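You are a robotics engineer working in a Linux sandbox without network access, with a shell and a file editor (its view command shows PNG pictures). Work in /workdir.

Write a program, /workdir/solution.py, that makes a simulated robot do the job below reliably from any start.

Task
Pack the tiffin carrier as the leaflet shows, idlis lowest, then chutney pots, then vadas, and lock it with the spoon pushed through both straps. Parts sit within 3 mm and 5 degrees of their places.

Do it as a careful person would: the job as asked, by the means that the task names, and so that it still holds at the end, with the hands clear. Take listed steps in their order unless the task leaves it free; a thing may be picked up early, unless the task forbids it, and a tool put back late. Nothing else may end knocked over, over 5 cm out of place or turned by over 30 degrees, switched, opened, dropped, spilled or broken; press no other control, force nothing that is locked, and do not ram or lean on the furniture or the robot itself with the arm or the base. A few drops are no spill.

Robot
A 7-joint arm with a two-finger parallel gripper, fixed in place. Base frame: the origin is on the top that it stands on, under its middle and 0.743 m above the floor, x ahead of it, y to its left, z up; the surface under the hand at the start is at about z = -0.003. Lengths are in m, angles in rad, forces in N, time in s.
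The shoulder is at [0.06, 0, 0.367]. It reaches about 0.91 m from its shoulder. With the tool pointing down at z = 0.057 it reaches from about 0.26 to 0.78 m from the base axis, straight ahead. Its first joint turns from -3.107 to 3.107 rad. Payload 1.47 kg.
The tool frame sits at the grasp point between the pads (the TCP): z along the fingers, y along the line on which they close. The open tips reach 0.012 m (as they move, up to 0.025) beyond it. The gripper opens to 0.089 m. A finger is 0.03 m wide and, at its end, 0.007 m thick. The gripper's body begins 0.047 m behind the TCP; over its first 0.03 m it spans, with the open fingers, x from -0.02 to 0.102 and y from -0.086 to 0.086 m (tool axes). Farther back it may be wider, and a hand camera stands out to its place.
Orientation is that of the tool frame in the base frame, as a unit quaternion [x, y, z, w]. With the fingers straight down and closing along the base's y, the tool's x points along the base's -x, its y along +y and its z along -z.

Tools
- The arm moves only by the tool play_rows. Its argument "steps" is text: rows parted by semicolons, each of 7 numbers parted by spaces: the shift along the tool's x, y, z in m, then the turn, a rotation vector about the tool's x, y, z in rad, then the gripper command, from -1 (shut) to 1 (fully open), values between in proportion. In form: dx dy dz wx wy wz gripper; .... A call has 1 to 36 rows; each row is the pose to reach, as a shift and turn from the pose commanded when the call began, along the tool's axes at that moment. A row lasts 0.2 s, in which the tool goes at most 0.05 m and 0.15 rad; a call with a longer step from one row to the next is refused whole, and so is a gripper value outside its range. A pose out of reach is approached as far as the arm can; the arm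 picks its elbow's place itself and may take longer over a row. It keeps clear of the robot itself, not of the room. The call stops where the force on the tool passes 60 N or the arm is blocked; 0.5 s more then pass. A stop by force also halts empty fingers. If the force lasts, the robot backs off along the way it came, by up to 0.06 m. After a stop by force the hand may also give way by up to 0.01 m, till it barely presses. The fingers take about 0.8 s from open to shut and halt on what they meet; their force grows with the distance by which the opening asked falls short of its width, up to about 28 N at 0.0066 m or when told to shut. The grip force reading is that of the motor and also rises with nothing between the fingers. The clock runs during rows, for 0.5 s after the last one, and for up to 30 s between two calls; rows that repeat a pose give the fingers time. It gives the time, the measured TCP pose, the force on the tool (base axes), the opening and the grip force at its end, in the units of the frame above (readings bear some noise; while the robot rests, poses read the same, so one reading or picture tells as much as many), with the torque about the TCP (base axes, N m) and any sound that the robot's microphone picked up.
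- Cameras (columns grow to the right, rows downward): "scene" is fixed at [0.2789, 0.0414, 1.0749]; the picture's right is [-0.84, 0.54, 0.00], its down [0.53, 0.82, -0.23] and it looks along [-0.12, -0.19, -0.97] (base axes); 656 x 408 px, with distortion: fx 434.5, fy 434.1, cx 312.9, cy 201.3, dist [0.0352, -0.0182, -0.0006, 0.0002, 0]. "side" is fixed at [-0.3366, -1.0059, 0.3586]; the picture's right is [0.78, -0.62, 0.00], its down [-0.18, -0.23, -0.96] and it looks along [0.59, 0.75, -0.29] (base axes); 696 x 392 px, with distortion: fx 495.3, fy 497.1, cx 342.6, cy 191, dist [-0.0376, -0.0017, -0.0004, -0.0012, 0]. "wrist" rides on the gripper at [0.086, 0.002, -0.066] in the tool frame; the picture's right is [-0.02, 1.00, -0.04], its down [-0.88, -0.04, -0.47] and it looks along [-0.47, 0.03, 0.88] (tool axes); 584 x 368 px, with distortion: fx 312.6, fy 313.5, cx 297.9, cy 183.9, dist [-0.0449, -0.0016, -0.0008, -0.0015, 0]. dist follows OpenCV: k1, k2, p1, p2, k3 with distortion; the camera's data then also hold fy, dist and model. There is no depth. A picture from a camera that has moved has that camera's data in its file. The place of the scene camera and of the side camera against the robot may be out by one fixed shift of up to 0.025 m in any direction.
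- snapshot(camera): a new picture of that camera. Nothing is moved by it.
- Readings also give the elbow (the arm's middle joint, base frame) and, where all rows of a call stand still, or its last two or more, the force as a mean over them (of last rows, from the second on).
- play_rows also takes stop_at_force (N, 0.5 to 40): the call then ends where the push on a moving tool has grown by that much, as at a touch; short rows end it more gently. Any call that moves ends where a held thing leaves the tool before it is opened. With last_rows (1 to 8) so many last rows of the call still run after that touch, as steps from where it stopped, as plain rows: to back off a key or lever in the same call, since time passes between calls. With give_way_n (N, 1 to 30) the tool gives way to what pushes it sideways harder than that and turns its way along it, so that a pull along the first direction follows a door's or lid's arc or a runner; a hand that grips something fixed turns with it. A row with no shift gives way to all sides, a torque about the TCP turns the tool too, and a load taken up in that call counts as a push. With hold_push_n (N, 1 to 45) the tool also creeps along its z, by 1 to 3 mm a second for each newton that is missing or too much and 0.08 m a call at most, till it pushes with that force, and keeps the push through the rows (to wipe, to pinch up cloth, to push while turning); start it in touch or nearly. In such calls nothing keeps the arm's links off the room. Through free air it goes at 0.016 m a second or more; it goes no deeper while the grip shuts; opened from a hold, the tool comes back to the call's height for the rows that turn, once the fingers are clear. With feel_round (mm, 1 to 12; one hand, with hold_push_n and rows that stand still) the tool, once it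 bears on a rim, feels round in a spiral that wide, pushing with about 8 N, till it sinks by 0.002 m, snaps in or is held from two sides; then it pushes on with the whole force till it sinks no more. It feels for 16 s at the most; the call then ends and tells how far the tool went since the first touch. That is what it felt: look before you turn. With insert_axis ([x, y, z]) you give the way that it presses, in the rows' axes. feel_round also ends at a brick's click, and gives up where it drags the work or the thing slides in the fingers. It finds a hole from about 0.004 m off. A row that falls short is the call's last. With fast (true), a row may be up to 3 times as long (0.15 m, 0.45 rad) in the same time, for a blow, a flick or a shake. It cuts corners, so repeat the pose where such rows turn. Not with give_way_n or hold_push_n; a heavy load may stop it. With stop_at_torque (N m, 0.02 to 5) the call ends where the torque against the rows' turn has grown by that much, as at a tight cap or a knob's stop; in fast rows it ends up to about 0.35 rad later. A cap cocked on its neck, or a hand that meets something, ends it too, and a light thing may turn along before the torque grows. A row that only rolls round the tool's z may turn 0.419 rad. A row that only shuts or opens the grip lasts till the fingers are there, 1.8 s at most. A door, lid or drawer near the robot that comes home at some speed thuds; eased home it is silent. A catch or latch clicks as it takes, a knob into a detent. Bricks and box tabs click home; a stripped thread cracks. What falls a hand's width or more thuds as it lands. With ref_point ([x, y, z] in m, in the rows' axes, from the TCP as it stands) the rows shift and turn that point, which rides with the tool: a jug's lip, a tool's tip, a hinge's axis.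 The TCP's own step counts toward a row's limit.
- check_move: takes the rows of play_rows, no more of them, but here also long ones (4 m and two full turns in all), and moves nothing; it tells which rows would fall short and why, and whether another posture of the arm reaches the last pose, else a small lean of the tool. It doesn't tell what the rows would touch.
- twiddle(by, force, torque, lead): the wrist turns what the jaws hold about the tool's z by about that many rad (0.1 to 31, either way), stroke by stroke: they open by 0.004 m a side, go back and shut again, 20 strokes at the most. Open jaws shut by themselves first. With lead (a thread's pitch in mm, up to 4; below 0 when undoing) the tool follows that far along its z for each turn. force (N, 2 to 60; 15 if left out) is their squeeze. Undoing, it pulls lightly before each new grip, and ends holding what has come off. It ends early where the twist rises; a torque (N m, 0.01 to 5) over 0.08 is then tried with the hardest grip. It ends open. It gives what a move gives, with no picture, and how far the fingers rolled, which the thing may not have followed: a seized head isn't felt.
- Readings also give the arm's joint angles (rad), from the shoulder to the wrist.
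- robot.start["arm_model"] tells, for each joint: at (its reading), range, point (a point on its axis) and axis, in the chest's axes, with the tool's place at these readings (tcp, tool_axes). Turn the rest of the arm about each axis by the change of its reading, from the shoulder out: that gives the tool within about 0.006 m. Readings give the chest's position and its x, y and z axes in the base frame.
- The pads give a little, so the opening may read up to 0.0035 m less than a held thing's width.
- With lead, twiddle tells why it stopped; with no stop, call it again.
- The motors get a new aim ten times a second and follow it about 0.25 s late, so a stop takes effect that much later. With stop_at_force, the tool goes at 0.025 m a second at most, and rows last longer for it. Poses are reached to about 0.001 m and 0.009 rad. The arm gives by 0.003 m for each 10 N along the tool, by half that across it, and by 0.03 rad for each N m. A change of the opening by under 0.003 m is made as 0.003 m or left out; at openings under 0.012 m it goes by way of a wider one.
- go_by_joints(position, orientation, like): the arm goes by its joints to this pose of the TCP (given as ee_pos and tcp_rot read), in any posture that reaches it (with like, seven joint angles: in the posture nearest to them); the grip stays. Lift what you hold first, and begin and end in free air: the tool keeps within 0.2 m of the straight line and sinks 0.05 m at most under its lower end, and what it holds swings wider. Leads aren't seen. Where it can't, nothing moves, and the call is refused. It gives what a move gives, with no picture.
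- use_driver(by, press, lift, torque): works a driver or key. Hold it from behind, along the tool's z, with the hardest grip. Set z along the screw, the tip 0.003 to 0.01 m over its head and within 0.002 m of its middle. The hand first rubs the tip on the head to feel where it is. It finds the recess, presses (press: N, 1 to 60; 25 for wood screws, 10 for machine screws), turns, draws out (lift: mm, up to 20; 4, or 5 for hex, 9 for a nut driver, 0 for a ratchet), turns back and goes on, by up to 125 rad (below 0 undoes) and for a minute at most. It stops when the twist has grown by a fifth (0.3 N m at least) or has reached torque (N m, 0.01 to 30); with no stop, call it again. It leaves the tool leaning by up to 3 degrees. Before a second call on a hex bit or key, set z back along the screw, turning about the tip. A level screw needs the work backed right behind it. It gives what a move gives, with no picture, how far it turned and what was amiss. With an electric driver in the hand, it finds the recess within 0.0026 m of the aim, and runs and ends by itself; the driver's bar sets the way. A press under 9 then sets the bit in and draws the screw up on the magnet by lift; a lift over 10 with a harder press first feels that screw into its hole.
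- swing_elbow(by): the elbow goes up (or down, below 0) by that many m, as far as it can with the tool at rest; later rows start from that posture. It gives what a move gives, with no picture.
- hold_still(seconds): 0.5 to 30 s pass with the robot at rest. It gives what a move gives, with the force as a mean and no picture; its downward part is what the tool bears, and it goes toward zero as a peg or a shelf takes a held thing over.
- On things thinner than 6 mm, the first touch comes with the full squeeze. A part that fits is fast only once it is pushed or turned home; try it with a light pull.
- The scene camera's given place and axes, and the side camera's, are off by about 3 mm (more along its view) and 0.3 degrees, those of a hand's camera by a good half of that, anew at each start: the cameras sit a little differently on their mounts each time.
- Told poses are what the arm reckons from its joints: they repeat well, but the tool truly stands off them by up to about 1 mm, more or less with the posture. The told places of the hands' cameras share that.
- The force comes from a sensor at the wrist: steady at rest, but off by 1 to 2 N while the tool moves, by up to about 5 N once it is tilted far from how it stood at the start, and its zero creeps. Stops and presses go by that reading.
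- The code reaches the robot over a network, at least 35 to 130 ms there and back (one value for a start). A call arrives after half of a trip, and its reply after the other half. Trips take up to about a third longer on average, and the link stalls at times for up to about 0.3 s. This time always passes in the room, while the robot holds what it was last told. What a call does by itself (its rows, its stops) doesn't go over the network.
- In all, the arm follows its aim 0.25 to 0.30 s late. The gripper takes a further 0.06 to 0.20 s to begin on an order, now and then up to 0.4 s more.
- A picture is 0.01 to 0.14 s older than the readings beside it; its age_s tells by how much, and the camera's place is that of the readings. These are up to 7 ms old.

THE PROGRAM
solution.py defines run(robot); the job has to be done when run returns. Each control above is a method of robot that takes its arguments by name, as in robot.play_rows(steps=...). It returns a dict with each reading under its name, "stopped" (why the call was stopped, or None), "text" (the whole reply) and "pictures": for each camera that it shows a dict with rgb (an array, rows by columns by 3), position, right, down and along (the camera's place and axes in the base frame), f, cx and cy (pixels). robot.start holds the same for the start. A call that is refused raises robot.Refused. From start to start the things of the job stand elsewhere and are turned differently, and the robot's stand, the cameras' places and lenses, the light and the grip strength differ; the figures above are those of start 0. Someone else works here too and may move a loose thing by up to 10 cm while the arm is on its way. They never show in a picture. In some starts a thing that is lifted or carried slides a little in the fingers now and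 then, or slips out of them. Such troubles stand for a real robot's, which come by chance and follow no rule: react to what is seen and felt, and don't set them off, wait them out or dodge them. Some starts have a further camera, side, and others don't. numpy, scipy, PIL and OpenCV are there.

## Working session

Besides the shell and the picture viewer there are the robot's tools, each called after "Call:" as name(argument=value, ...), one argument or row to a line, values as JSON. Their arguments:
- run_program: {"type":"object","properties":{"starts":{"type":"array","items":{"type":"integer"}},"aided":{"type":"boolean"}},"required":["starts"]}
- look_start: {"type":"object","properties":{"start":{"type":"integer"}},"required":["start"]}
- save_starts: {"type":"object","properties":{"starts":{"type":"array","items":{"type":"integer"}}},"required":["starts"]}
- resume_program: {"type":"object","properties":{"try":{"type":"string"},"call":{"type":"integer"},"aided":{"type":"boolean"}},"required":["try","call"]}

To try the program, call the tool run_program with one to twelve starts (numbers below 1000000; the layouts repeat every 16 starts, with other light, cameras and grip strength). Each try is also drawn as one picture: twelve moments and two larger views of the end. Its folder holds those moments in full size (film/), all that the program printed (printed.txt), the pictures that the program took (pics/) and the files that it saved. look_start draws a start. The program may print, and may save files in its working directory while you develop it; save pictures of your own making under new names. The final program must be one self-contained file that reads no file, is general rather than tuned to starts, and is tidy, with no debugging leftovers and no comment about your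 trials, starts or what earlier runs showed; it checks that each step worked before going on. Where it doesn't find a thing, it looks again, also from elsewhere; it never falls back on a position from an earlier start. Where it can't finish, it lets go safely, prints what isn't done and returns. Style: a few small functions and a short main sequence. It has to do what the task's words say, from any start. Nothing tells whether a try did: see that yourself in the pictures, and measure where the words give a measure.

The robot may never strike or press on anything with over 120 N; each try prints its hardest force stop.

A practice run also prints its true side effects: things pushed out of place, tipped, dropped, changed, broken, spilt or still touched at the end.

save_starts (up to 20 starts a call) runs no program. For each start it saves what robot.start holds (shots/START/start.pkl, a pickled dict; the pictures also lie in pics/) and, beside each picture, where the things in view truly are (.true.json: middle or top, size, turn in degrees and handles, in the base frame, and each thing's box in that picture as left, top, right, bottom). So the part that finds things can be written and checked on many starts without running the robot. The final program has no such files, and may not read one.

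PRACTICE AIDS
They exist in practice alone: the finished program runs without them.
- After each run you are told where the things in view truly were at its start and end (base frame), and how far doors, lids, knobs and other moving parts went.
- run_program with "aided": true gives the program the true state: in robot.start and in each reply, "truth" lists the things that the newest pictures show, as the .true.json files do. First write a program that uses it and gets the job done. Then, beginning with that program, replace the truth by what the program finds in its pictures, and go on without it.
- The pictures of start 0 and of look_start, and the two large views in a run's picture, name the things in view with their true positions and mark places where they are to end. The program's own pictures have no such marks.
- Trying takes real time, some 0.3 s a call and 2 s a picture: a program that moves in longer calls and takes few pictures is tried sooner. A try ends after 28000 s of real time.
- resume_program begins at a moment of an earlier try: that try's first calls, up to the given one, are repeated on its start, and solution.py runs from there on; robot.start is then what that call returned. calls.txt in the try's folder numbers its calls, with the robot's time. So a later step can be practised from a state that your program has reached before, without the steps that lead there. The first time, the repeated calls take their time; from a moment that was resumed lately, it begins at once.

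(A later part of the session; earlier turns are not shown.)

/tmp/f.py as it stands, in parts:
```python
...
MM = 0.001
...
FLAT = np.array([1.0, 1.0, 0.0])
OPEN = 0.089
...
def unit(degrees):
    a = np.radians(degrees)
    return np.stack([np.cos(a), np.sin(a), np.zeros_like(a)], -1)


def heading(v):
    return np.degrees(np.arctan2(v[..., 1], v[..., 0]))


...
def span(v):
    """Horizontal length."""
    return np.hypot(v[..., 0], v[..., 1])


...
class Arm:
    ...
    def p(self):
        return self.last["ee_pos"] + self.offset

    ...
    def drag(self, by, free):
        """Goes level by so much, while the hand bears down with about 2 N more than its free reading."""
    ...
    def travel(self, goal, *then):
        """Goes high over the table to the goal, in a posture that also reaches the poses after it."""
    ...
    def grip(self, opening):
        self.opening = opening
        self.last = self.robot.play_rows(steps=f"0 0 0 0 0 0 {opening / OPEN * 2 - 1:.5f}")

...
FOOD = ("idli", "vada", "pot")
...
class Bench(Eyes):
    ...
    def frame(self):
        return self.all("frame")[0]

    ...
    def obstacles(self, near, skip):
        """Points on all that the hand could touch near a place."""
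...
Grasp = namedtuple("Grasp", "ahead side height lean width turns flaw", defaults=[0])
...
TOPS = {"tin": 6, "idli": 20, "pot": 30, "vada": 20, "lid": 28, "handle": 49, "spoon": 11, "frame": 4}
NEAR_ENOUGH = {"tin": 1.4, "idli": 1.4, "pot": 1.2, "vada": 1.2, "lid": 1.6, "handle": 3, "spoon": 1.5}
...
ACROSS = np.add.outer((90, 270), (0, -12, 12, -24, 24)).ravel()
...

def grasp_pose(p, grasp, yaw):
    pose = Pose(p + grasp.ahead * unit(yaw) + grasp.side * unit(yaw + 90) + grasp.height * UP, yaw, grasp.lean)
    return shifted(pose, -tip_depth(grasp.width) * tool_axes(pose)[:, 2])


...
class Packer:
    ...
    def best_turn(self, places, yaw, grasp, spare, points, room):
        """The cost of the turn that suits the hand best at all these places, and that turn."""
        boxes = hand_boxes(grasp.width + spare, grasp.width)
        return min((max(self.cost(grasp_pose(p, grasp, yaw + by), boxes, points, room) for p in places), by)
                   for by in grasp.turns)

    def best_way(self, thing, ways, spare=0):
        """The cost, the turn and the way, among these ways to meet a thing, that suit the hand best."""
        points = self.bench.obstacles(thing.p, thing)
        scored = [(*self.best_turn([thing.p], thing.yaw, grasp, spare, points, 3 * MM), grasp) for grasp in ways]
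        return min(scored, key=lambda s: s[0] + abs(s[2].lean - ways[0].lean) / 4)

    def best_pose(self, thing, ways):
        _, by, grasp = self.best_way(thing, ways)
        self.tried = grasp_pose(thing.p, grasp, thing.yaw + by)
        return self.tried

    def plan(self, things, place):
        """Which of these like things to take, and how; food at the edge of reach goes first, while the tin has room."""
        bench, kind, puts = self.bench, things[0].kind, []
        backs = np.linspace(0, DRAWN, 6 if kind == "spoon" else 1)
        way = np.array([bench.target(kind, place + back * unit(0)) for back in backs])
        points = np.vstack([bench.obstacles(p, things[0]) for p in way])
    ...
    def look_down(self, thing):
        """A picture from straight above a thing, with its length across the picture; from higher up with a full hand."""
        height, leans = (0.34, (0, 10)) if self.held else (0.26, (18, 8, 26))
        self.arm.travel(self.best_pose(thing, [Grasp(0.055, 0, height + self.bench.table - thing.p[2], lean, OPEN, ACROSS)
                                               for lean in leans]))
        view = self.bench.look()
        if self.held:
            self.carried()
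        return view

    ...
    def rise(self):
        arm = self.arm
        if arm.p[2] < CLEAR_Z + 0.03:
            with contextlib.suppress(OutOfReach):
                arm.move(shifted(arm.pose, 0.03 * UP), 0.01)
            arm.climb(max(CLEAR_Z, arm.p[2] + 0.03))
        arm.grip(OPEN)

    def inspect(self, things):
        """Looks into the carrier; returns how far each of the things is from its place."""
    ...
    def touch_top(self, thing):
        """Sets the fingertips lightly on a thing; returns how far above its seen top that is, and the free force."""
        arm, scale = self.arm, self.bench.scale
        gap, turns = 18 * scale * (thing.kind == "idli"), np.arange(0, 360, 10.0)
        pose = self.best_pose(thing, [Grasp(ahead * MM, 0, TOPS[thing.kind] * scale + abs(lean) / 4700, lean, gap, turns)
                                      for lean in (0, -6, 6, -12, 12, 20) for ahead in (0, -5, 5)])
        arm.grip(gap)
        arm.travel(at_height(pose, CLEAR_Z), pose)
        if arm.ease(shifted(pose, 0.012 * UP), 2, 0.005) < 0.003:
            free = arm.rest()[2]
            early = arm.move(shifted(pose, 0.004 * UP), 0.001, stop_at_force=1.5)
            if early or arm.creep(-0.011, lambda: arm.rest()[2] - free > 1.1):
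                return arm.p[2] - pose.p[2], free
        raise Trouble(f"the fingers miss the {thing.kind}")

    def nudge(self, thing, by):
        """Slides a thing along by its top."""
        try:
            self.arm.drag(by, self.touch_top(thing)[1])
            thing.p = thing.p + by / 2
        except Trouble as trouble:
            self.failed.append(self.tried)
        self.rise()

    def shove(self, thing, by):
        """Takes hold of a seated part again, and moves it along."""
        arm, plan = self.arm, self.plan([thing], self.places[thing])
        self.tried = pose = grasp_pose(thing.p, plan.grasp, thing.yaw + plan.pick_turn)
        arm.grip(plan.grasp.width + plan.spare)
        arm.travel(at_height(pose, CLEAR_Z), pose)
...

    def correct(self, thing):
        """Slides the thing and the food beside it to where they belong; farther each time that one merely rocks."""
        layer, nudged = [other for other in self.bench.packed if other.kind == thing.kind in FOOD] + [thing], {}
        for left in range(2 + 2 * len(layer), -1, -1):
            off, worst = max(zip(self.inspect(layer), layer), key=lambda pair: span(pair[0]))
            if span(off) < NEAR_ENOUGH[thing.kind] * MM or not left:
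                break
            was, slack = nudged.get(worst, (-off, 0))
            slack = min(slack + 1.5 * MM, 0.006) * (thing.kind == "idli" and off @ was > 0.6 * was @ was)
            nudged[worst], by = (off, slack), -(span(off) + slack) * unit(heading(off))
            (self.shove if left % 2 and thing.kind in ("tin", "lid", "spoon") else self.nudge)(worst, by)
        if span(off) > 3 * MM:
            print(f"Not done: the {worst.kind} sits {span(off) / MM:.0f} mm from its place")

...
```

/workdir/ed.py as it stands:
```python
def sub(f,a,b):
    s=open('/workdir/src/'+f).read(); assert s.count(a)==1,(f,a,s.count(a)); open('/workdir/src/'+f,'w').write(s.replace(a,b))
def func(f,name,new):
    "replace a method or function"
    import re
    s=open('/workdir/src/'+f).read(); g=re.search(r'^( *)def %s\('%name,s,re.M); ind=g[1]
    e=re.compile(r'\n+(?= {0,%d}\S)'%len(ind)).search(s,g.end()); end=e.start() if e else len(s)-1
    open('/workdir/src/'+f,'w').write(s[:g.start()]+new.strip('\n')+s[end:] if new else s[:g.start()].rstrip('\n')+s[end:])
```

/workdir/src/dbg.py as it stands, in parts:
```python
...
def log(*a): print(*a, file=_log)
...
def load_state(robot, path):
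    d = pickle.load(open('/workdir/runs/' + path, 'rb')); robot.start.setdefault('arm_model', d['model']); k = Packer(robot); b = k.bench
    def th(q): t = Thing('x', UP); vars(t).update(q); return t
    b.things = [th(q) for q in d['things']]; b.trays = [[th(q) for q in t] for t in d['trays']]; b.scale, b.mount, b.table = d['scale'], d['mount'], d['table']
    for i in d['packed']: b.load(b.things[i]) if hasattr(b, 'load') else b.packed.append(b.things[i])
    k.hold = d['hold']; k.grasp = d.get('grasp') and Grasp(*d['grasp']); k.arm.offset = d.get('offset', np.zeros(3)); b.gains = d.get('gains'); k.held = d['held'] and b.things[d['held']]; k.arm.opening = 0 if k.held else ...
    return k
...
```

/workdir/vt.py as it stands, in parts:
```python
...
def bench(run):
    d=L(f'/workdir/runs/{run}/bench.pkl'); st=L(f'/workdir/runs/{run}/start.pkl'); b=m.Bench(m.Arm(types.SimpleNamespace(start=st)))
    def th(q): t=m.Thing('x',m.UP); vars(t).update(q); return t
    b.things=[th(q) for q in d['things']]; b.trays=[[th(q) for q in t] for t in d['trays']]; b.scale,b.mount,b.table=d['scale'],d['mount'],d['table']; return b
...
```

```bash
cd /workdir && cat > /tmp/e.py <<'E'
from ed import *
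func('task.py','correct','''
    def correct(self, thing):
        """Checks the thing's place, and slides it and the food beside it to where they belong."""
        layer = [other for other in self.bench.packed if other.kind == thing.kind and other.kind in FOOD] + [thing]
        for left in range(2 + 2 * len(layer), -1, -1):
            off, worst = max(zip(self.inspect(layer), layer), key=lambda pair: span(pair[0]))
            if span(off) < NEAR_ENOUGH[thing.kind] * MM or not left:
                break
            (self.shove if left % 2 and thing.kind in ("tin", "lid", "spoon") else self.nudge)(worst, -off * FLAT)
        if span(off) > 3 * MM:
            print(f"Not done: the {worst.kind} sits {span(off) / MM:.0f} mm from its place")
''')
sub('task.py','''def grasp_pose(p, grasp, yaw):''','''def touches(kind, scale):
    """Ways to set the fingertips on a thing; a dome slips from under their slanted ends, so it gets their lower edge."""
    for lean, ahead in itertools.product((0, -6, 6, -12, 12, -18, 20), (0, -5, 5)):
        if kind == "idli" and lean:
            ahead = 0.5 * ahead - 12.5 * np.sign(lean)
        gap = 18 * scale * (kind == "idli" and not lean)
        yield Grasp(ahead * MM, 0, TOPS[kind] * scale + abs(lean) / 4700, lean, gap, np.arange(0, 360, 10.0))


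def grasp_pose(p, grasp, yaw):''')
sub('task.py','''        arm, scale = self.arm, self.bench.scale
        gap, turns = 18 * scale * (thing.kind == "idli"), np.arange(0, 360, 10.0)
        pose = self.best_pose(thing, [Grasp(ahead * MM, 0, TOPS[thing.kind] * scale + abs(lean) / 4700, lean, gap, turns)
                                      for lean in (0, -6, 6, -12, 12, 20) for ahead in (0, -5, 5)])
        arm.grip(gap)
''','''        arm, (pose, gap) = self.arm, self.best_pose(thing, list(touches(thing.kind, self.bench.scale)))
        arm.grip(gap)
''')
func('task.py','best_way','')
func('task.py','best_pose','''
    def best_pose(self, thing, ways):
        """The pose and the opening that suit the hand best, among these ways to meet a thing."""
        points = self.bench.obstacles(thing.p, thing)
        scored = [(*self.best_turn([thing.p], thing.yaw, grasp, 0, points, 3 * MM), grasp) for grasp in ways]
        _, by, grasp = min(scored, key=lambda s: s[0] + abs(s[2].lean - ways[0].lean) / 4)
        log('   pose c%.1f' % _, by, np.array(grasp[:5]))  #DBG
        self.tried = grasp_pose(thing.p, grasp, thing.yaw + by)
        return self.tried, grasp.width
''')
sub('task.py','''        self.arm.travel(self.best_pose(thing, [Grasp(0.055, 0, height + self.bench.table - thing.p[2], lean, OPEN, ACROSS)
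                                               for lean in leans]))
''','''        ways = [Grasp(0.055, 0, height + self.bench.table - thing.p[2], lean, OPEN, ACROSS) for lean in leans]
        self.arm.travel(self.best_pose(thing, ways)[0])
''')
E
PYTHONPATH=. python3 /tmp/e.py; grep -n "best_way\|best_pose" src/task.py
cat > src/exp.py <<'E'
def run(robot):
    k = load_state(robot, '056_start165/state694.pkl'); b = k.bench
    b.carrier.p, b.carrier.axes = b.frame.p, b.frame.axes
    t = b.packed.pop(); k.correct(t)
    global touches
    T = touches
    for lean, bys in ((-18, ([-3, 0], [3, 0], [0, 2.5], [0, -2.5], [2, 0], [-2, 0])),):
        for by in bys:
            k.nudge(t, np.r_[by, 0] * MM); k.inspect([t])
    b.packed.append(t); t = b.packed.pop(2); k.inspect([t])
    for lean in (-6, 12):
        touches = lambda *a: [g for g in T(*a) if g.lean == lean]
        for by in ([-2.5, 0], [2.5, 0], [0, -2.5], [0, 2.5]):
            k.nudge(t, np.r_[by, 0] * MM); k.inspect([t])
E
./mk task.py exp.py dbg.py && ./mkfinal /tmp/f.py && python3 lint.py /tmp/f.py
```

```text
93:    def best_pose(self, thing, ways):
253:        self.arm.travel(self.best_pose(thing, ways)[0])
429:        arm, (pose, gap) = self.arm, self.best_pose(thing, list(touches(thing.kind, self.bench.scale)))
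undefined set()
once ['run']
attrs never read set()
long fit 29
lines 1540 wide []
```

Call:
resume_program(
  try="056_start165",
  call=537,
  aided=true,
)

```text
start 165: the program ran to its end; ended at 1699 s after 685 calls; force stops 0; side effects: none; picture: runs/059_start165/film.png
truly, at the start (base frame, m): tiffin frame middle [0.246, 0.013, 0.09], turned -174.0 degrees; tiffin tin middle [0.159, 0.361, 0.025], turned 156.0 degrees; tiffin tin middle [0.184, 0.216, 0.025], turned -79.0 degrees; tiffin tin middle [0.316, 0.374, 0.025], turned 59.0 degrees; tiffin lid middle [0.328, 0.223, 0.015], turned 124.0 degrees; idli middle [0.391, 0.019, 0.007], turned 109.0 degrees; idli middle [0.416, -0.323, 0.012], turned -36.0 degrees; idli middle [0.302, -0.17, 0.012], turned -135.0 degrees; idli middle [0.243, -0.176, 0.012], turned -143.0 degrees; chutney pot middle [0.373, -0.161, 0.017], turned 26.0 degrees; chutney pot middle [0.341, -0.228, 0.017], turned 77.0 degrees; chutney pot middle [0.339, -0.313, 0.017], turned 34.0 degrees; vada middle [0.275, -0.326, 0.012], turned -20.0 degrees; vada middle [0.412, -0.251, 0.012], turned 140.0 degrees; vada middle [0.257, -0.244, 0.012], turned -111.0 degrees; tiffin handle middle [0.2, -0.269, 0.027], turned 105.0 degrees
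truly, at the end (base frame, m): tiffin frame middle [0.247, 0.013, 0.09], turned -173.0 degrees; tiffin tin middle [0.159, 0.361, 0.025], turned 156.0 degrees; tiffin tin middle [0.184, 0.216, 0.025], turned -79.0 degrees; tiffin tin middle [0.246, 0.015, 0.026], turned 6.0 degrees; tiffin lid middle [0.328, 0.223, 0.015], turned 124.0 degrees; idli middle [0.391, 0.019, 0.007], turned 109.0 degrees; idli middle [0.269, 0.043, 0.018], turned 55.0 degrees; idli middle [0.219, 0.036, 0.018], turned -128.0 degrees; idli middle [0.222, -0.015, 0.018], turned -47.0 degrees; chutney pot middle [0.373, -0.161, 0.017], turned 26.0 degrees; chutney pot middle [0.341, -0.228, 0.017], turned 77.0 degrees; chutney pot middle [0.339, -0.313, 0.017], turned 34.0 degrees; vada middle [0.275, -0.326, 0.012], turned -20.0 degrees; vada middle [0.412, -0.251, 0.012], turned 140.0 degrees; vada middle [0.257, -0.244, 0.012], turned -111.0 degrees; tiffin handle middle [0.2, -0.269, 0.027], turned 105.0 degrees
```

```bash
cd /workdir && grep -E -A1 "^(RESULT idli|NUDGE)" runs/059_start165/log.txt | grep -v -E "^--|#" | sed -E 's/ +/ /g'; n=$(grep -n NUDGE runs/059_start165/log.txt | head -1 | cut -d: -f1); sed -n "$n,+50p" runs/059_start165/log.txt | grep hold | sed -E "s/ t[0-9]+ / /; s/ +/ /g" | cut -c1-130 | tail -9
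```

```text
RESULT idli seen [-3. 1.3 0. ] 3.2 TRUE [-4.3 0.8 -0.7] 4.4 tilt0
NUDGE idli [ 3. -1.3 -0. ]
 pose c1.1 80.0 [ 0.01 0. 0.0252 -18. 0. ]
RESULT idli seen [-3.1 0.5 0. ] 3.1 TRUE [-3.3 0.8 -0.7] 3.5 tilt0
NUDGE idli [ 3.1 -0.5 -0. ]
 pose c1.2 80.0 [ 0.01 0. 0.0252 -18. 0. ]
RESULT idli seen [-2.2 0.5 0. ] 2.3 TRUE [-2.3 0.8 -0.7] 2.5 tilt0
NUDGE idli [ 2.2 -0.5 -0. ]
 pose c1.0 80.0 [ 0.01 0. 0.0252 -18. 0. ]
RESULT idli seen [-0.8 0.3 0. ] 0.8 TRUE [-1.3 0.8 -0.7] 1.7 tilt0
NUDGE idli [-3. 0. 0.]
 pose c0.8 80.0 [ 0.01 0. 0.0252 -18. 0. ]
RESULT idli seen [-3.8 1. 0. ] 3.9 TRUE [-5.3 0.8 -0.7] 5.4 tilt0
NUDGE idli [3. 0. 0.]
 pose c1.4 80.0 [ 0.01 0. 0.0252 -18. 0. ]
RESULT idli seen [-3.5 0.9 0. ] 3.6 TRUE [-4.3 0.8 -0.7] 4.4 tilt0
NUDGE idli [0. 2.5 0. ]
 pose c1.3 80.0 [ 0.01 0. 0.0252 -18. 0. ]
RESULT idli seen [-3.7 0.9 0. ] 3.8 TRUE [-4.3 0.8 -0.7] 4.4 tilt0
NUDGE idli [ 0. -2.5 0. ]
 pose c1.4 80.0 [ 0.01 0. 0.0252 -18. 0. ]
RESULT idli seen [-3.8 -1.4 0. ] 4.1 TRUE [-4.3 -1.2 -0.7] 4.5 tilt0
NUDGE idli [2. 0. 0.]
 pose c1.4 70.0 [ 0.01 0. 0.0252 -18. 0. ]
RESULT idli seen [-1.6 -0.9 0. ] 1.8 TRUE [-2.3 -0.2 -0.7] 2.4 tilt0
NUDGE idli [-2. 0. 0.]
 pose c0.9 80.0 [ 0.01 0. 0.0252 -18. 0. ]
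RESULT idli seen [-2.3 -1.1 0. ] 2.5 TRUE [-3.3 -1.2 -0.7] 3.6 tilt0
 pose c2.1 78 [ 0.055 0. 0.26 18. 0.089]
RESULT idli seen [-0.5 0.3 0. ] 0.6 TRUE [-0.7 0.2 -0.7] 1.0 tilt0
NUDGE idli [-2.5 0. 0. ]
 pose c4.9 110.0 [ 0.0125 0. 0.0226 -6. 0. ]
RESULT idli seen [-1.4 0.3 0. ] 1.4 TRUE [-1.7 0.2 -0.7] 1.9 tilt0
NUDGE idli [2.5 0. 0. ]
 pose c4.6 110.0 [ 0.0125 0. 0.0226 -6. 0. ]
RESULT idli seen [-0.5 -0.3 0. ] 0.6 TRUE [-0.7 0.2 -0.7] 1.0 tilt0
NUDGE idli [ 0. -2.5 0. ]
 pose c4.9 110.0 [ 0.0125 0. 0.0226 -6. 0. ]
RESULT idli seen [-0.2 -0.5 0. ] 0.6 TRUE [-0.7 0.2 -0.7] 1.0 tilt0
NUDGE idli [0. 2.5 0. ]
 pose c5.2 110.0 [ 0.0125 0. 0.0226 -6. 0. ]
RESULT idli seen [-0.2 1.2 0. ] 1.2 TRUE [-0.7 1.2 -0.7] 1.6 tilt0
NUDGE idli [-2.5 0. 0. ]
 pose c14.3 20.0 [-0.01 0. 0.0239 12. 0. ]
RESULT idli seen [-0.4 1.2 0. ] 1.3 TRUE [-0.7 1.2 -0.7] 1.6 tilt0
NUDGE idli [2.5 0. 0. ]
 pose c14.2 20.0 [-0.01 0. 0.0239 12. 0. ]
RESULT idli seen [0.1 1.4 0. ] 1.4 TRUE [ 0.3 1.2 -0.7] 1.4 tilt0
NUDGE idli [ 0. -2.5 0. ]
 pose c14.0 20.0 [-0.01 0. 0.0239 12. 0. ]
RESULT idli seen [ 0.2 -0.5 0. ] 0.6 TRUE [ 0.3 0.2 -0.7] 0.8 tilt0
NUDGE idli [0. 2.5 0. ]
 pose c17.1 30.0 [-0.0125 0. 0.0239 12. 0. ]
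RESULT idli seen [0.5 1.6 0. ] 1.7 TRUE [ 0.3 2.2 -0.7] 2.3 tilt0
cpu 8.464562687
 #20 hold [217.8 -12.6 58.6] y177.0 l-18.1 r0.0 F [0.36, 0.37, 0.24] M [-0.04, 0.04, 0.03] g0.0/21.5 
 #22 hold [217.8 -12.6 58.6] y177.0 l-18.1 r0.0 F [0.37, 0.37, 0.23] M [-0.03, 0.05, 0.03] g0.0/22.1 
 #24 hold [217.9 -12.7 57.3] y177.1 l-18.1 r-0.0 F [0.46, 0.43, 0.16] M [-0.06, 0.06, 0.04] g0.0/21.0 
 #26 hold [217.7 -12.7 56.6] y177.1 l-18.0 r-0.0 F [0.54, 0.39, 1.35] M [-0.05, 0.09, 0.04] g0.0/21.5 
 #28 hold [218.4 -12.6 55.9] y177.1 l-18.0 r-0.0 F [0.4, 0.89, 1.49] M [-0.07, 0.08, 0.03] g0.0/21.6 
 #29 hold [218.4 -12.6 55.9] y177.1 l-18.0 r-0.0 F [0.42, 0.77, 1.48] M [-0.08, 0.07, 0.03] g0.0/22.2 
 #31 hold [218.9 -13.3 55.9] y177.1 l-18.1 r-0.0 F [0.17, 0.51, 1.37] M [-0.08, 0.09, 0.03] g0.0/22.3 
 #33 hold [220.5 -13.1 55.3] y177.1 l-18.0 r-0.0 F [-0.2, 0.34, 4.15] M [-0.05, 0.07, 0.03] g0.0/21.8 
 #42 hold [252.1 71.6 268.4] y85.0 l18.0 r0.1 F [0.26, 0.27, -0.08] M [-0.03, 0.03, 0.01] g88.8/0.2 
```

```bash
cd /workdir && cat > /tmp/e.py <<'E'
from ed import *
func('task.py','touches','''
def touches(kind, scale):
    """Ways to set the fingertips on a thing; a dome slips from under their slanted ends, so it gets their lower edge."""
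    for lean, ahead in itertools.product((0, -6, 6, -12, 12, -18, 20), (0, -5, 5)):
        gap = 18 * scale * (kind == "idli")
        if kind == "idli" and abs(lean) > 6:
            gap, ahead = 0, ahead / 2 - 12.5 * np.sign(lean)
        yield Grasp(ahead * MM, 0, TOPS[kind] * scale + abs(lean) / 4700, lean, gap, np.arange(0, 360, 10.0))
''')
func('task.py','nudge','''
    def nudge(self, thing, by):
        """Slides a thing along by its top; under shut fingers, an idli first rocks a little."""
        log('NUDGE', thing.kind, np.round(by / MM, 1))  #DBG
        try:
            _, free = self.touch_top(thing)
            rocks = thing.kind == "idli" and not self.arm.opening
            self.arm.drag(by + 1.2 * MM * rocks * unit(heading(by)), free)
            thing.p = thing.p + by / 2
        except Trouble as trouble:
            log('NUDGEFAIL', trouble)  #DBG
            self.failed.append(self.tried)
        self.rise()
''')
sub('task.py','''        except Trouble as trouble:
            log('NUDGEFAIL', trouble)  #DBG
''','''        except Trouble:
            log('NUDGEFAIL', traceback.format_exc()[-80:])  #DBG
''')
E
PYTHONPATH=. python3 /tmp/e.py; ./mk task.py dbg.py && ./mkfinal /tmp/f.py && python3 lint.py /tmp/f.py; cp -r src src_060; sed -n 50,66p src/task.py
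```

```text
undefined set()
once ['run']
attrs never read set()
long fit 29
lines 1542 wide []
                ahead, height = shift * rise - BITE * slope, 10 * scale - BITE * rise - shift * slope
                if height > 12.5 * abs(slope) + 0.5 * MM:
                    yield Grasp(ahead, 0, height, lean, SOFT[kind] * scale, turns, (150 * ahead) ** 2)


def touches(kind, scale):
    """Ways to set the fingertips on a thing; a dome slips from under their slanted ends, so it gets their lower edge."""
    for lean, ahead in itertools.product((0, -6, 6, -12, 12, -18, 20), (0, -5, 5)):
        gap = 18 * scale * (kind == "idli")
        if kind == "idli" and abs(lean) > 6:
            gap, ahead = 0, ahead / 2 - 12.5 * np.sign(lean)
        yield Grasp(ahead * MM, 0, TOPS[kind] * scale + abs(lean) / 4700, lean, gap, np.arange(0, 360, 10.0))


def grasp_pose(p, grasp, yaw):
    pose = Pose(p + grasp.ahead * unit(yaw) + grasp.side * unit(yaw + 90) + grasp.height * UP, yaw, grasp.lean)
    return shifted(pose, -tip_depth(grasp.width) * tool_axes(pose)[:, 2])
```

Call:
run_program(
  starts=[181,195,197,211,192,150,151,152,154,155,164,177],
  aided=true,
)

```text
start 181: the program ran to its end; ended at 2425 s after 1611 calls; force stops 0; side effects: none; picture: runs/060_start181/film.png
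truly, at the start (base frame, m): tiffin frame middle [0.245, 0.016, 0.09], turned -178.0 degrees; tiffin tin middle [0.159, 0.361, 0.025], turned 156.0 degrees; tiffin tin middle [0.184, 0.216, 0.025], turned -79.0 degrees; tiffin tin middle [0.316, 0.374, 0.025], turned 59.0 degrees; tiffin lid middle [0.328, 0.223, 0.015], turned 124.0 degrees; idli middle [0.391, 0.019, 0.007], turned 109.0 degrees; idli middle [0.416, -0.323, 0.012], turned -36.0 degrees; idli middle [0.302, -0.17, 0.012], turned -135.0 degrees; idli middle [0.243, -0.176, 0.012], turned -143.0 degrees; chutney pot middle [0.373, -0.161, 0.017], turned 26.0 degrees; chutney pot middle [0.341, -0.228, 0.017], turned 77.0 degrees; chutney pot middle [0.339, -0.313, 0.017], turned 34.0 degrees; vada middle [0.275, -0.326, 0.012], turned -20.0 degrees; vada middle [0.412, -0.251, 0.012], turned 140.0 degrees; vada middle [0.257, -0.244, 0.012], turned -111.0 degrees; tiffin handle middle [0.2, -0.269, 0.027], turned 105.0 degrees
truly, at the end (base frame, m): tiffin frame middle [0.245, 0.017, 0.09], turned -154.0 degrees; tiffin tin middle [0.245, 0.018, 0.068], turned 91.0 degrees; tiffin tin middle [0.246, 0.018, 0.111], turned -82.0 degrees; tiffin tin middle [0.244, 0.019, 0.026], turned 35.0 degrees; tiffin lid middle [0.247, 0.018, 0.144], turned 109.0 degrees; idli middle [0.278, 0.007, 0.018], turned 60.0 degrees; idli middle [0.257, 0.051, 0.018], turned 74.0 degrees; idli middle [0.212, 0.031, 0.018], turned -110.0 degrees; idli middle [0.232, -0.015, 0.018], turned -29.0 degrees; chutney pot middle [0.213, 0.021, 0.066], turned -173.0 degrees; chutney pot middle [0.259, -0.011, 0.066], turned 57.0 degrees; chutney pot middle [0.263, 0.046, 0.066], turned -126.0 degrees; vada middle [0.212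, 0.021, 0.103], turned 26.0 degrees; vada middle [0.265, 0.046, 0.103], turned -159.0 degrees; vada middle [0.26, -0.012, 0.103], turned 119.0 degrees; tiffin handle middle [0.246, 0.018, 0.185], turned -154.0 degrees

start 195: the program ran to its end; ended at 3290 s after 2193 calls; force stops 8, the hardest at 63 N; side effects: none; picture: runs/060_start195/film.png
truly, at the start (base frame, m): tiffin frame middle [0.252, 0.01, 0.089], turned -177.0 degrees; tiffin tin middle [0.202, 0.277, 0.023], turned -176.0 degrees; tiffin tin middle [0.343, 0.218, 0.023], turned -96.0 degrees; tiffin tin middle [0.399, 0.353, 0.023], turned 114.0 degrees; tiffin lid middle [0.259, 0.411, 0.014], turned 38.0 degrees; idli middle [0.413, -0.008, 0.005], turned 9.0 degrees; idli middle [0.234, -0.149, 0.01], turned 138.0 degrees; idli middle [0.363, -0.292, 0.01], turned 51.0 degrees; idli middle [0.215, -0.262, 0.01], turned -126.0 degrees; chutney pot middle [0.313, -0.175, 0.015], turned 50.0 degrees; chutney pot middle [0.359, -0.356, 0.015], turned 65.0 degrees; chutney pot middle [0.208, -0.326, 0.015], turned 43.0 degrees; vada middle [0.373, -0.197, 0.01], turned 177.0 degrees; vada middle [0.284, -0.266, 0.01], turned 169.0 degrees; vada middle [0.275, -0.329, 0.01], turned 3.0 degrees; tiffin handle middle [0.0, -0.292, 0.021], turned -104.0 degrees
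truly, at the end (base frame, m): tiffin frame middle [0.311, -0.002, 0.089], turned -157.0 degrees; tiffin tin middle [0.312, -0.001, 0.11], turned 76.0 degrees; tiffin tin middle [0.311, -0.001, 0.067], turned -85.0 degrees; tiffin tin middle [0.311, -0.001, 0.024], turned 76.0 degrees; tiffin lid middle [0.313, -0.001, 0.144], turned 11.0 degrees; idli middle [0.344, -0.016, 0.016], turned 156.0 degrees; idli middle [0.299, -0.035, 0.016], turned -115.0 degrees; idli middle [0.325, 0.031, 0.016], turned -109.0 degrees; idli middle [0.279, 0.01, 0.016], turned -78.0 degrees; chutney pot middle [0.325, -0.033, 0.065], turned 18.0 degrees; chutney pot middle [0.331, 0.025, 0.065], turned 153.0 degrees; chutney pot middle [0.277, 0.003, 0.065], turned 91.0 degrees; vada middle [0.28, 0.003, 0.103], turned -161.0 degrees; vada middle [0.325, -0.032, 0.103], turned -28.0 degrees; vada middle [0.332, 0.025, 0.103], turned 0.0 degrees; tiffin handle middle [0.312, 0.0, 0.185], turned 23.0 degrees
Starting over with the idli: the idli is not where it was put
Starting over with the spoon: the spoon does not go through the straps
Starting over with the spoon: stopped in row 20: the force on the tool passed its limit at 63 N (the readings are from after the stop); the commanded pose is now the measured one
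Starting over with the spoon: stopped in row 26: the force on the tool passed its limit at 61 N (the readings are from after the stop); the commanded pose is now the measured one
Starting over with the spoon: stopped in row 13: the force on the tool passed its limit at 63 N (the readings are from after the stop); the commanded pose is now the measured one
Starting over with the spoon: stopped in row 14: the force on the tool passed its limit at 61 N (the readings are from after the stop); the commanded pose is now the measured one
Starting over with the spoon: stopped in row 14: the force on the tool passed its limit at 63 N (the readings are from after the stop); the commanded pose is now the measured one
Starting over with the spoon: stopped in row 19: the force on the tool passed its limit at 62 N (the readings are from after the stop); the commanded pose is now the measured one
Starting over with the spoon: stopped in row 16: the force on the tool passed its limit at 63 N (the readings are from after the stop); the commanded pose is now the measured one
Starting over with the spoon: stopped in row 14: the force on the tool passed its limit at 62 N (the readings are from after the stop); the commanded pose is now the measured one
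Stopped, as the spoon does not get into place. Not packed: spoon

start 197: the simulator could not run this start; take another

start 211: the program ran to its end; ended at 1996 s after 1404 calls; force stops 0; side effects: none; picture: runs/060_start211/film.png
truly, at the start (base frame, m): tiffin frame middle [0.252, 0.01, 0.089], turned -177.0 degrees; tiffin tin middle [0.202, 0.277, 0.023], turned -176.0 degrees; tiffin tin middle [0.343, 0.218, 0.023], turned -96.0 degrees; tiffin tin middle [0.399, 0.353, 0.023], turned 114.0 degrees; tiffin lid middle [0.259, 0.411, 0.014], turned 38.0 degrees; idli middle [0.413, -0.008, 0.005], turned 9.0 degrees; idli middle [0.234, -0.149, 0.01], turned 138.0 degrees; idli middle [0.363, -0.292, 0.01], turned 51.0 degrees; idli middle [0.215, -0.262, 0.01], turned -126.0 degrees; chutney pot middle [0.313, -0.175, 0.015], turned 50.0 degrees; chutney pot middle [0.359, -0.356, 0.015], turned 65.0 degrees; chutney pot middle [0.208, -0.326, 0.015], turned 43.0 degrees; vada middle [0.373, -0.197, 0.01], turned 177.0 degrees; vada middle [0.284, -0.266, 0.01], turned 169.0 degrees; vada middle [0.275, -0.329, 0.01], turned 3.0 degrees; tiffin handle middle [0.0, -0.292, 0.021], turned -104.0 degrees
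truly, at the end (base frame, m): tiffin frame middle [0.252, 0.011, 0.089], turned -154.0 degrees; tiffin tin middle [0.252, 0.011, 0.11], turned 112.0 degrees; tiffin tin middle [0.251, 0.011, 0.067], turned -90.0 degrees; tiffin tin middle [0.251, 0.012, 0.024], turned 90.0 degrees; tiffin lid middle [0.252, 0.012, 0.144], turned 5.0 degrees; idli middle [0.239, -0.023, 0.016], turned 16.0 degrees; idli middle [0.284, 0.0, 0.016], turned 27.0 degrees; idli middle [0.262, 0.045, 0.016], turned 12.0 degrees; idli middle [0.217, 0.023, 0.016], turned -74.0 degrees; chutney pot middle [0.267, -0.019, 0.065], turned 21.0 degrees; chutney pot middle [0.27, 0.039, 0.065], turned 159.0 degrees; chutney pot middle [0.218, 0.013, 0.065], turned -117.0 degrees; vada middle [0.27, 0.038, 0.103], turned -112.0 degrees; vada middle [0.267, -0.019, 0.103], turned -61.0 degrees; vada middle [0.218, 0.014, 0.103], turned -85.0 degrees; tiffin handle middle [0.252, 0.011, 0.186], turned 27.0 degrees

start 192: the program ran to its end; ended at 1569 s after 1165 calls; force stops 0; side effects: none; picture: runs/060_start192/film.png
truly, at the start (base frame, m): tiffin frame middle [0.207, -0.243, 0.09], turned 92.0 degrees; tiffin tin middle [0.211, -0.036, 0.025], turned 81.0 degrees; tiffin tin middle [0.359, -0.068, 0.025], turned 123.0 degrees; tiffin tin middle [0.236, 0.112, 0.025], turned 77.0 degrees; tiffin lid middle [0.391, 0.086, 0.016], turned -177.0 degrees; idli middle [0.349, -0.362, 0.007], turned 166.0 degrees; idli middle [0.176, -0.411, 0.012], turned -160.0 degrees; idli middle [0.126, -0.527, 0.012], turned -76.0 degrees; idli middle [0.274, -0.607, 0.012], turned -150.0 degrees; chutney pot middle [0.299, -0.531, 0.017], turned -64.0 degrees; chutney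 pot middle [0.236, -0.675, 0.017], turned -174.0 degrees; chutney pot middle [0.17, -0.63, 0.017], turned -138.0 degrees; vada middle [0.242, -0.453, 0.012], turned 174.0 degrees; vada middle [0.215, -0.548, 0.012], turned 16.0 degrees; vada middle [0.104, -0.608, 0.012], turned 32.0 degrees; tiffin handle middle [0.084, -0.494, 0.027], turned 67.0 degrees
truly, at the end (base frame, m): tiffin frame middle [0.207, -0.243, 0.09], turned 92.0 degrees; tiffin tin middle [0.208, -0.243, 0.111], turned -7.0 degrees; tiffin tin middle [0.208, -0.242, 0.025], turned -76.0 degrees; tiffin tin middle [0.208, -0.242, 0.068], turned -22.0 degrees; tiffin lid middle [0.206, -0.243, 0.144], turned -85.0 degrees; idli middle [0.183, -0.218, 0.018], turned -163.0 degrees; idli middle [0.184, -0.267, 0.018], turned -8.0 degrees; idli middle [0.232, -0.217, 0.018], turned 20.0 degrees; idli middle [0.233, -0.266, 0.018], turned -148.0 degrees; chutney pot middle [0.223, -0.214, 0.066], turned 68.0 degrees; chutney pot middle [0.225, -0.271, 0.066], turned -172.0 degrees; chutney pot middle [0.175, -0.243, 0.066], turned -57.0 degrees; vada middle [0.175, -0.244, 0.104], turned -110.0 degrees; vada middle [0.224, -0.214, 0.104], turned 156.0 degrees; vada middle [0.224, -0.271, 0.104], turned 53.0 degrees; tiffin handle middle [0.208, -0.243, 0.186], turned 91.0 degrees

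start 150: the program ran to its end; ended at 1621 s after 1179 calls; force stops 0; side effects: none; picture: runs/060_start150/film.png
truly, at the start (base frame, m): tiffin frame middle [0.3, -0.345, 0.079], turned -178.0 degrees; tiffin tin middle [0.336, -0.131, 0.02], turned 166.0 degrees; tiffin tin middle [0.195, -0.128, 0.02], turned -32.0 degrees; tiffin tin middle [0.339, 0.004, 0.02], turned -179.0 degrees; tiffin lid middle [0.208, 0.013, 0.011], turned 134.0 degrees; idli middle [0.331, -0.537, 0.008], turned 56.0 degrees; idli middle [0.339, -0.59, 0.008], turned 79.0 degrees; idli middle [0.197, -0.616, 0.008], turned 86.0 degrees; idli middle [0.213, -0.537, 0.008], turned 161.0 degrees; chutney pot middle [0.282, -0.617, 0.012], turned 33.0 degrees; chutney pot middle [0.338, -0.663, 0.012], turned -26.0 degrees; chutney pot middle [0.359, -0.717, 0.012], turned -155.0 degrees; vada middle [0.369, -0.456, 0.004], turned -111.0 degrees; vada middle [0.2, -0.725, 0.008], turned 109.0 degrees; vada middle [0.275, -0.682, 0.008], turned 161.0 degrees; tiffin handle middle [-0.008, -0.66, 0.018], turned -82.0 degrees
truly, at the end (base frame, m): tiffin frame middle [0.3, -0.345, 0.079], turned -178.0 degrees; tiffin tin middle [0.301, -0.346, 0.02], turned 87.0 degrees; tiffin tin middle [0.301, -0.346, 0.097], turned -71.0 degrees; tiffin tin middle [0.301, -0.346, 0.059], turned 72.0 degrees; tiffin lid middle [0.301, -0.346, 0.127], turned 171.0 degrees; idli middle [0.322, -0.323, 0.013], turned 163.0 degrees; idli middle [0.277, -0.324, 0.013], turned -44.0 degrees; idli middle [0.324, -0.368, 0.013], turned 137.0 degrees; idli middle [0.278, -0.369, 0.013], turned 88.0 degrees; chutney pot middle [0.3, -0.316, 0.057], turned 14.0 degrees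; chutney pot middle [0.327, -0.36, 0.057], turned 21.0 degrees; chutney pot middle [0.276, -0.362, 0.057], turned 117.0 degrees; vada middle [0.3, -0.316, 0.091], turned -141.0 degrees; vada middle [0.275, -0.362, 0.091], turned 51.0 degrees; vada middle [0.327, -0.36, 0.091], turned -146.0 degrees; tiffin handle middle [0.3, -0.346, 0.164], turned 2.0 degrees

start 151: the program ran to its end; ended at 1548 s after 1155 calls; force stops 0; side effects: none; picture: runs/060_start151/film.png
truly, at the start (base frame, m): tiffin frame middle [0.495, -0.213, 0.08], turned -164.0 degrees; tiffin tin middle [0.825, -0.075, 0.022], turned -11.0 degrees; tiffin tin middle [0.693, -0.097, 0.022], turned -73.0 degrees; tiffin tin middle [0.847, -0.224, 0.022], turned -32.0 degrees; tiffin lid middle [0.695, -0.23, 0.013], turned -137.0 degrees; idli middle [0.415, -0.355, 0.005], turned 1.0 degrees; idli middle [0.218, -0.244, 0.009], turned -106.0 degrees; idli middle [0.188, -0.375, 0.009], turned -142.0 degrees; idli middle [0.302, -0.22, 0.009], turned 1.0 degrees; chutney pot middle [0.269, -0.357, 0.014], turned -86.0 degrees; chutney pot middle [0.278, -0.287, 0.014], turned -123.0 degrees; chutney pot middle [0.2, -0.296, 0.014], turned 93.0 degrees; vada middle [0.114, -0.372, 0.009], turned -114.0 degrees; vada middle [0.128, -0.231, 0.009], turned -100.0 degrees; vada middle [0.134, -0.291, 0.009], turned 11.0 degrees; tiffin handle middle [0.205, -0.177, 0.023], turned 3.0 degrees
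truly, at the end (base frame, m): tiffin frame middle [0.495, -0.213, 0.08], turned -164.0 degrees; tiffin tin middle [0.496, -0.213, 0.06], turned 46.0 degrees; tiffin tin middle [0.496, -0.212, 0.021], turned -87.0 degrees; tiffin tin middle [0.495, -0.211, 0.099], turned -35.0 degrees; tiffin lid middle [0.496, -0.212, 0.129], turned -140.0 degrees; idli middle [0.512, -0.184, 0.015], turned 47.0 degrees; idli middle [0.524, -0.227, 0.015], turned -59.0 degrees; idli middle [0.468, -0.197, 0.015], turned -91.0 degrees; idli middle [0.48, -0.24, 0.015], turned 42.0 degrees; chutney pot middle [0.516, -0.191, 0.058], turned -79.0 degrees; chutney pot middle [0.467, -0.206, 0.058], turned -122.0 degrees; chutney pot middle [0.504, -0.242, 0.058], turned 85.0 degrees; vada middle [0.503, -0.24, 0.092], turned -43.0 degrees; vada middle [0.466, -0.205, 0.092], turned 57.0 degrees; vada middle [0.516, -0.191, 0.092], turned -93.0 degrees; tiffin handle middle [0.494, -0.213, 0.166], turned 16.0 degrees

start 152: the program ran to its end; ended at 1503 s after 1050 calls; force stops 0; side effects: none; picture: runs/060_start152/film.png
truly, at the start (base frame, m): tiffin frame middle [0.3, -0.216, 0.077], turned 77.0 degrees; tiffin tin middle [0.375, 0.052, 0.02], turned -25.0 degrees; tiffin tin middle [0.241, 0.027, 0.02], turned -40.0 degrees; tiffin tin middle [0.347, 0.183, 0.02], turned -30.0 degrees; tiffin lid middle [0.214, 0.179, 0.012], turned -38.0 degrees; idli middle [0.427, -0.193, 0.004], turned -156.0 degrees; idli middle [0.458, -0.431, 0.008], turned 177.0 degrees; idli middle [0.34, -0.521, 0.008], turned -64.0 degrees; idli middle [0.444, -0.556, 0.008], turned 66.0 degrees; chutney pot middle [0.4, -0.452, 0.013], turned 57.0 degrees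; chutney pot middle [0.322, -0.377, 0.013], turned 79.0 degrees; chutney pot middle [0.468, -0.493, 0.013], turned -31.0 degrees; vada middle [0.396, -0.262, 0.004], turned -91.0 degrees; vada middle [0.338, -0.451, 0.008], turned -129.0 degrees; vada middle [0.39, -0.545, 0.008], turned -116.0 degrees; tiffin handle middle [0.276, -0.467, 0.022], turned 90.0 degrees
truly, at the end (base frame, m): tiffin frame middle [0.3, -0.215, 0.077], turned 74.0 degrees; tiffin tin middle [0.301, -0.215, 0.058], turned -31.0 degrees; tiffin tin middle [0.301, -0.214, 0.095], turned -58.0 degrees; tiffin tin middle [0.301, -0.215, 0.02], turned -67.0 degrees; tiffin lid middle [0.301, -0.215, 0.125], turned -135.0 degrees; idli middle [0.273, -0.229, 0.014], turned -53.0 degrees; idli middle [0.327, -0.2, 0.014], turned -125.0 degrees; idli middle [0.315, -0.241, 0.014], turned -78.0 degrees; idli middle [0.285, -0.188, 0.014], turned -59.0 degrees; chutney pot middle [0.321, -0.194, 0.056], turned 152.0 degrees; chutney pot middle [0.272, -0.207, 0.056], turned 59.0 degrees; chutney pot middle [0.308, -0.243, 0.056], turned -71.0 degrees; vada middle [0.273, -0.207, 0.089], turned -36.0 degrees; vada middle [0.321, -0.195, 0.089], turned -15.0 degrees; vada middle [0.307, -0.242, 0.089], turned -140.0 degrees; tiffin handle middle [0.3, -0.215, 0.161], turned 74.0 degrees

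start 154: the program ran to its end; ended at 1981 s after 1413 calls; force stops 0; side effects: none; picture: runs/060_start154/film.png
truly, at the start (base frame, m): tiffin frame middle [0.377, -0.276, 0.078], turned -77.0 degrees; tiffin tin middle [0.196, 0.11, 0.021], turned 72.0 degrees; tiffin tin middle [0.22, -0.027, 0.021], turned -27.0 degrees; tiffin tin middle [0.326, 0.149, 0.021], turned 16.0 degrees; tiffin lid middle [0.364, -0.009, 0.012], turned 149.0 degrees; idli middle [0.502, -0.407, 0.008], turned 64.0 degrees; idli middle [0.38, -0.413, 0.008], turned -162.0 degrees; idli middle [0.492, -0.533, 0.008], turned 5.0 degrees; idli middle [0.344, -0.513, 0.008], turned -172.0 degrees; chutney pot middle [0.432, -0.501, 0.013], turned 65.0 degrees; chutney pot middle [0.439, -0.583, 0.013], turned 56.0 degrees; chutney pot middle [0.352, -0.617, 0.013], turned 37.0 degrees; vada middle [0.445, -0.435, 0.008], turned -94.0 degrees; vada middle [0.506, -0.476, 0.008], turned -31.0 degrees; vada middle [0.498, -0.61, 0.008], turned -149.0 degrees; tiffin handle middle [0.18, -0.546, 0.018], turned -95.0 degrees
truly, at the end (base frame, m): tiffin frame middle [0.377, -0.277, 0.078], turned -77.0 degrees; tiffin tin middle [0.378, -0.276, 0.059], turned 25.0 degrees; tiffin tin middle [0.378, -0.276, 0.097], turned -23.0 degrees; tiffin tin middle [0.379, -0.277, 0.02], turned -151.0 degrees; tiffin lid middle [0.378, -0.276, 0.127], turned -128.0 degrees; idli middle [0.361, -0.304, 0.014], turned -97.0 degrees; idli middle [0.351, -0.261, 0.014], turned -128.0 degrees; idli middle [0.396, -0.25, 0.014], turned -172.0 degrees; idli middle [0.405, -0.293, 0.014], turned -164.0 degrees; chutney pot middle [0.387, -0.249, 0.057], turned -162.0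 degrees; chutney pot middle [0.348, -0.283, 0.057], turned 124.0 degrees; chutney pot middle [0.399, -0.298, 0.057], turned 40.0 degrees; vada middle [0.386, -0.248, 0.09], turned 34.0 degrees; vada middle [0.349, -0.283, 0.09], turned -18.0 degrees; vada middle [0.398, -0.299, 0.09], turned -116.0 degrees; tiffin handle middle [0.378, -0.277, 0.163], turned -77.0 degrees

start 155: the program ran to its end; ended at 1605 s after 1073 calls; force stops 0; side effects: none; picture: runs/060_start155/film.png
truly, at the start (base frame, m): tiffin frame middle [0.295, 0.092, 0.085], turned 140.0 degrees; tiffin tin middle [0.359, 0.344, 0.024], turned -1.0 degrees; tiffin tin middle [0.21, 0.348, 0.024], turned 171.0 degrees; tiffin tin middle [0.362, 0.497, 0.024], turned 74.0 degrees; tiffin lid middle [0.207, 0.499, 0.015], turned -85.0 degrees; idli middle [0.258, -0.305, 0.011], turned -105.0 degrees; idli middle [0.383, -0.184, 0.011], turned 110.0 degrees; idli middle [0.266, -0.134, 0.011], turned -64.0 degrees; idli middle [0.407, -0.243, 0.011], turned -98.0 degrees; chutney pot middle [0.406, -0.117, 0.016], turned 121.0 degrees; chutney pot middle [0.258, -0.21, 0.016], turned 79.0 degrees; chutney pot middle [0.386, -0.318, 0.016], turned 112.0 degrees; vada middle [0.321, -0.15, 0.011], turned -13.0 degrees; vada middle [0.329, -0.212, 0.011], turned 119.0 degrees; vada middle [0.324, -0.273, 0.011], turned 158.0 degrees; tiffin handle middle [0.206, -0.208, 0.026], turned 88.0 degrees
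truly, at the end (base frame, m): tiffin frame middle [0.295, 0.092, 0.085], turned 140.0 degrees; tiffin tin middle [0.296, 0.092, 0.064], turned -122.0 degrees; tiffin tin middle [0.296, 0.092, 0.105], turned 152.0 degrees; tiffin tin middle [0.295, 0.092, 0.024], turned 154.0 degrees; tiffin lid middle [0.296, 0.092, 0.136], turned -135.0 degrees; idli middle [0.328, 0.094, 0.017], turned 165.0 degrees; idli middle [0.298, 0.059, 0.017], turned -166.0 degrees; idli middle [0.262, 0.089, 0.017], turned -23.0 degrees; idli middle [0.292, 0.124, 0.017], turned -169.0 degrees; chutney pot middle [0.285, 0.121, 0.062], turned 15.0 degrees; chutney pot middle [0.275, 0.068, 0.062], turned 173.0 degrees; chutney pot middle [0.326, 0.086, 0.062], turned 72.0 degrees; vada middle [0.275, 0.067, 0.098], turned 67.0 degrees; vada middle [0.285, 0.121, 0.098], turned 134.0 degrees; vada middle [0.326, 0.086, 0.098], turned 63.0 degrees; tiffin handle middle [0.295, 0.092, 0.175], turned 140.0 degrees

start 164: the program ran to its end; ended at 1664 s after 1165 calls; force stops 0; side effects: none; picture: runs/060_start164/film.png
truly, at the start (base frame, m): tiffin frame middle [0.365, -0.23, 0.079], turned 37.0 degrees; tiffin tin middle [0.359, 0.023, 0.019], turned 73.0 degrees; tiffin tin middle [0.222, 0.004, 0.019], turned 7.0 degrees; tiffin tin middle [0.341, 0.155, 0.019], turned -83.0 degrees; tiffin lid middle [0.204, 0.136, 0.01], turned 125.0 degrees; idli middle [0.463, -0.586, 0.006], turned -28.0 degrees; idli middle [0.379, -0.392, 0.006], turned -90.0 degrees; idli middle [0.477, -0.504, 0.006], turned -144.0 degrees; idli middle [0.329, -0.471, 0.006], turned 117.0 degrees; chutney pot middle [0.39, -0.563, 0.011], turned 156.0 degrees; chutney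 pot middle [0.466, -0.43, 0.011], turned -61.0 degrees; chutney pot middle [0.399, -0.472, 0.011], turned -91.0 degrees; vada middle [0.431, -0.373, 0.006], turned -12.0 degrees; vada middle [0.329, -0.588, 0.006], turned -151.0 degrees; vada middle [0.321, -0.412, 0.006], turned -30.0 degrees; tiffin handle middle [0.272, -0.5, 0.02], turned -83.0 degrees
truly, at the end (base frame, m): tiffin frame middle [0.365, -0.23, 0.079], turned 37.0 degrees; tiffin tin middle [0.365, -0.23, 0.058], turned 0.0 degrees; tiffin tin middle [0.364, -0.23, 0.098], turned -56.0 degrees; tiffin tin middle [0.366, -0.231, 0.019], turned 172.0 degrees; tiffin lid middle [0.365, -0.231, 0.129], turned 61.0 degrees; idli middle [0.398, -0.236, 0.012], turned 63.0 degrees; idli middle [0.333, -0.226, 0.012], turned 52.0 degrees; idli middle [0.37, -0.198, 0.012], turned -62.0 degrees; idli middle [0.36, -0.262, 0.012], turned 68.0 degrees; chutney pot middle [0.353, -0.258, 0.056], turned 97.0 degrees; chutney pot middle [0.346, -0.205, 0.056], turned -70.0 degrees; chutney pot middle [0.395, -0.227, 0.056], turned -26.0 degrees; vada middle [0.346, -0.205, 0.091], turned 9.0 degrees; vada middle [0.352, -0.258, 0.091], turned 155.0 degrees; vada middle [0.395, -0.226, 0.091], turned 92.0 degrees; tiffin handle middle [0.365, -0.23, 0.167], turned 37.0 degrees

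start 177: the program ran to its end; ended at 1871 s after 1334 calls; force stops 0; side effects: none; picture: runs/060_start177/film.png
truly, at the start (base frame, m): tiffin frame middle [0.334, -0.259, 0.076], turned -5.0 degrees; tiffin tin middle [0.37, -0.448, 0.019], turned -136.0 degrees; tiffin tin middle [0.203, -0.617, 0.019], turned -42.0 degrees; tiffin tin middle [0.339, -0.594, 0.019], turned -38.0 degrees; tiffin lid middle [0.2, -0.474, 0.011], turned 67.0 degrees; idli middle [0.29, 0.081, 0.006], turned -177.0 degrees; idli middle [0.275, -0.051, 0.006], turned 174.0 degrees; idli middle [0.423, -0.034, 0.006], turned -45.0 degrees; idli middle [0.414, -0.11, 0.006], turned 72.0 degrees; chutney pot middle [0.328, -0.095, 0.011], turned 73.0 degrees; chutney pot middle [0.359, -0.019, 0.011], turned -125.0 degrees; chutney pot middle [0.4, 0.02, 0.011], turned -38.0 degrees; vada middle [0.358, 0.085, 0.006], turned 170.0 degrees; vada middle [0.291, 0.02, 0.006], turned 2.0 degrees; vada middle [0.434, 0.086, 0.006], turned 26.0 degrees; tiffin handle middle [0.053, -0.477, 0.016], turned 75.0 degrees
truly, at the end (base frame, m): tiffin frame middle [0.391, -0.227, 0.076], turned -10.0 degrees; tiffin tin middle [0.391, -0.228, 0.019], turned -86.0 degrees; tiffin tin middle [0.39, -0.226, 0.094], turned -2.0 degrees; tiffin tin middle [0.39, -0.227, 0.056], turned -10.0 degrees; tiffin lid middle [0.391, -0.227, 0.123], turned 106.0 degrees; idli middle [0.365, -0.245, 0.012], turned 103.0 degrees; idli middle [0.408, -0.253, 0.012], turned 4.0 degrees; idli middle [0.415, -0.209, 0.012], turned 11.0 degrees; idli middle [0.373, -0.203, 0.012], turned -108.0 degrees; chutney pot middle [0.395, -0.198, 0.054], turned -137.0 degrees;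 chutney pot middle [0.413, -0.245, 0.054], turned 0.0 degrees; chutney pot middle [0.363, -0.237, 0.054], turned -64.0 degrees; vada middle [0.362, -0.236, 0.087], turned 105.0 degrees; vada middle [0.411, -0.244, 0.087], turned 72.0 degrees; vada middle [0.394, -0.197, 0.087], turned 65.0 degrees; tiffin handle middle [0.391, -0.227, 0.159], turned 171.0 degrees
```

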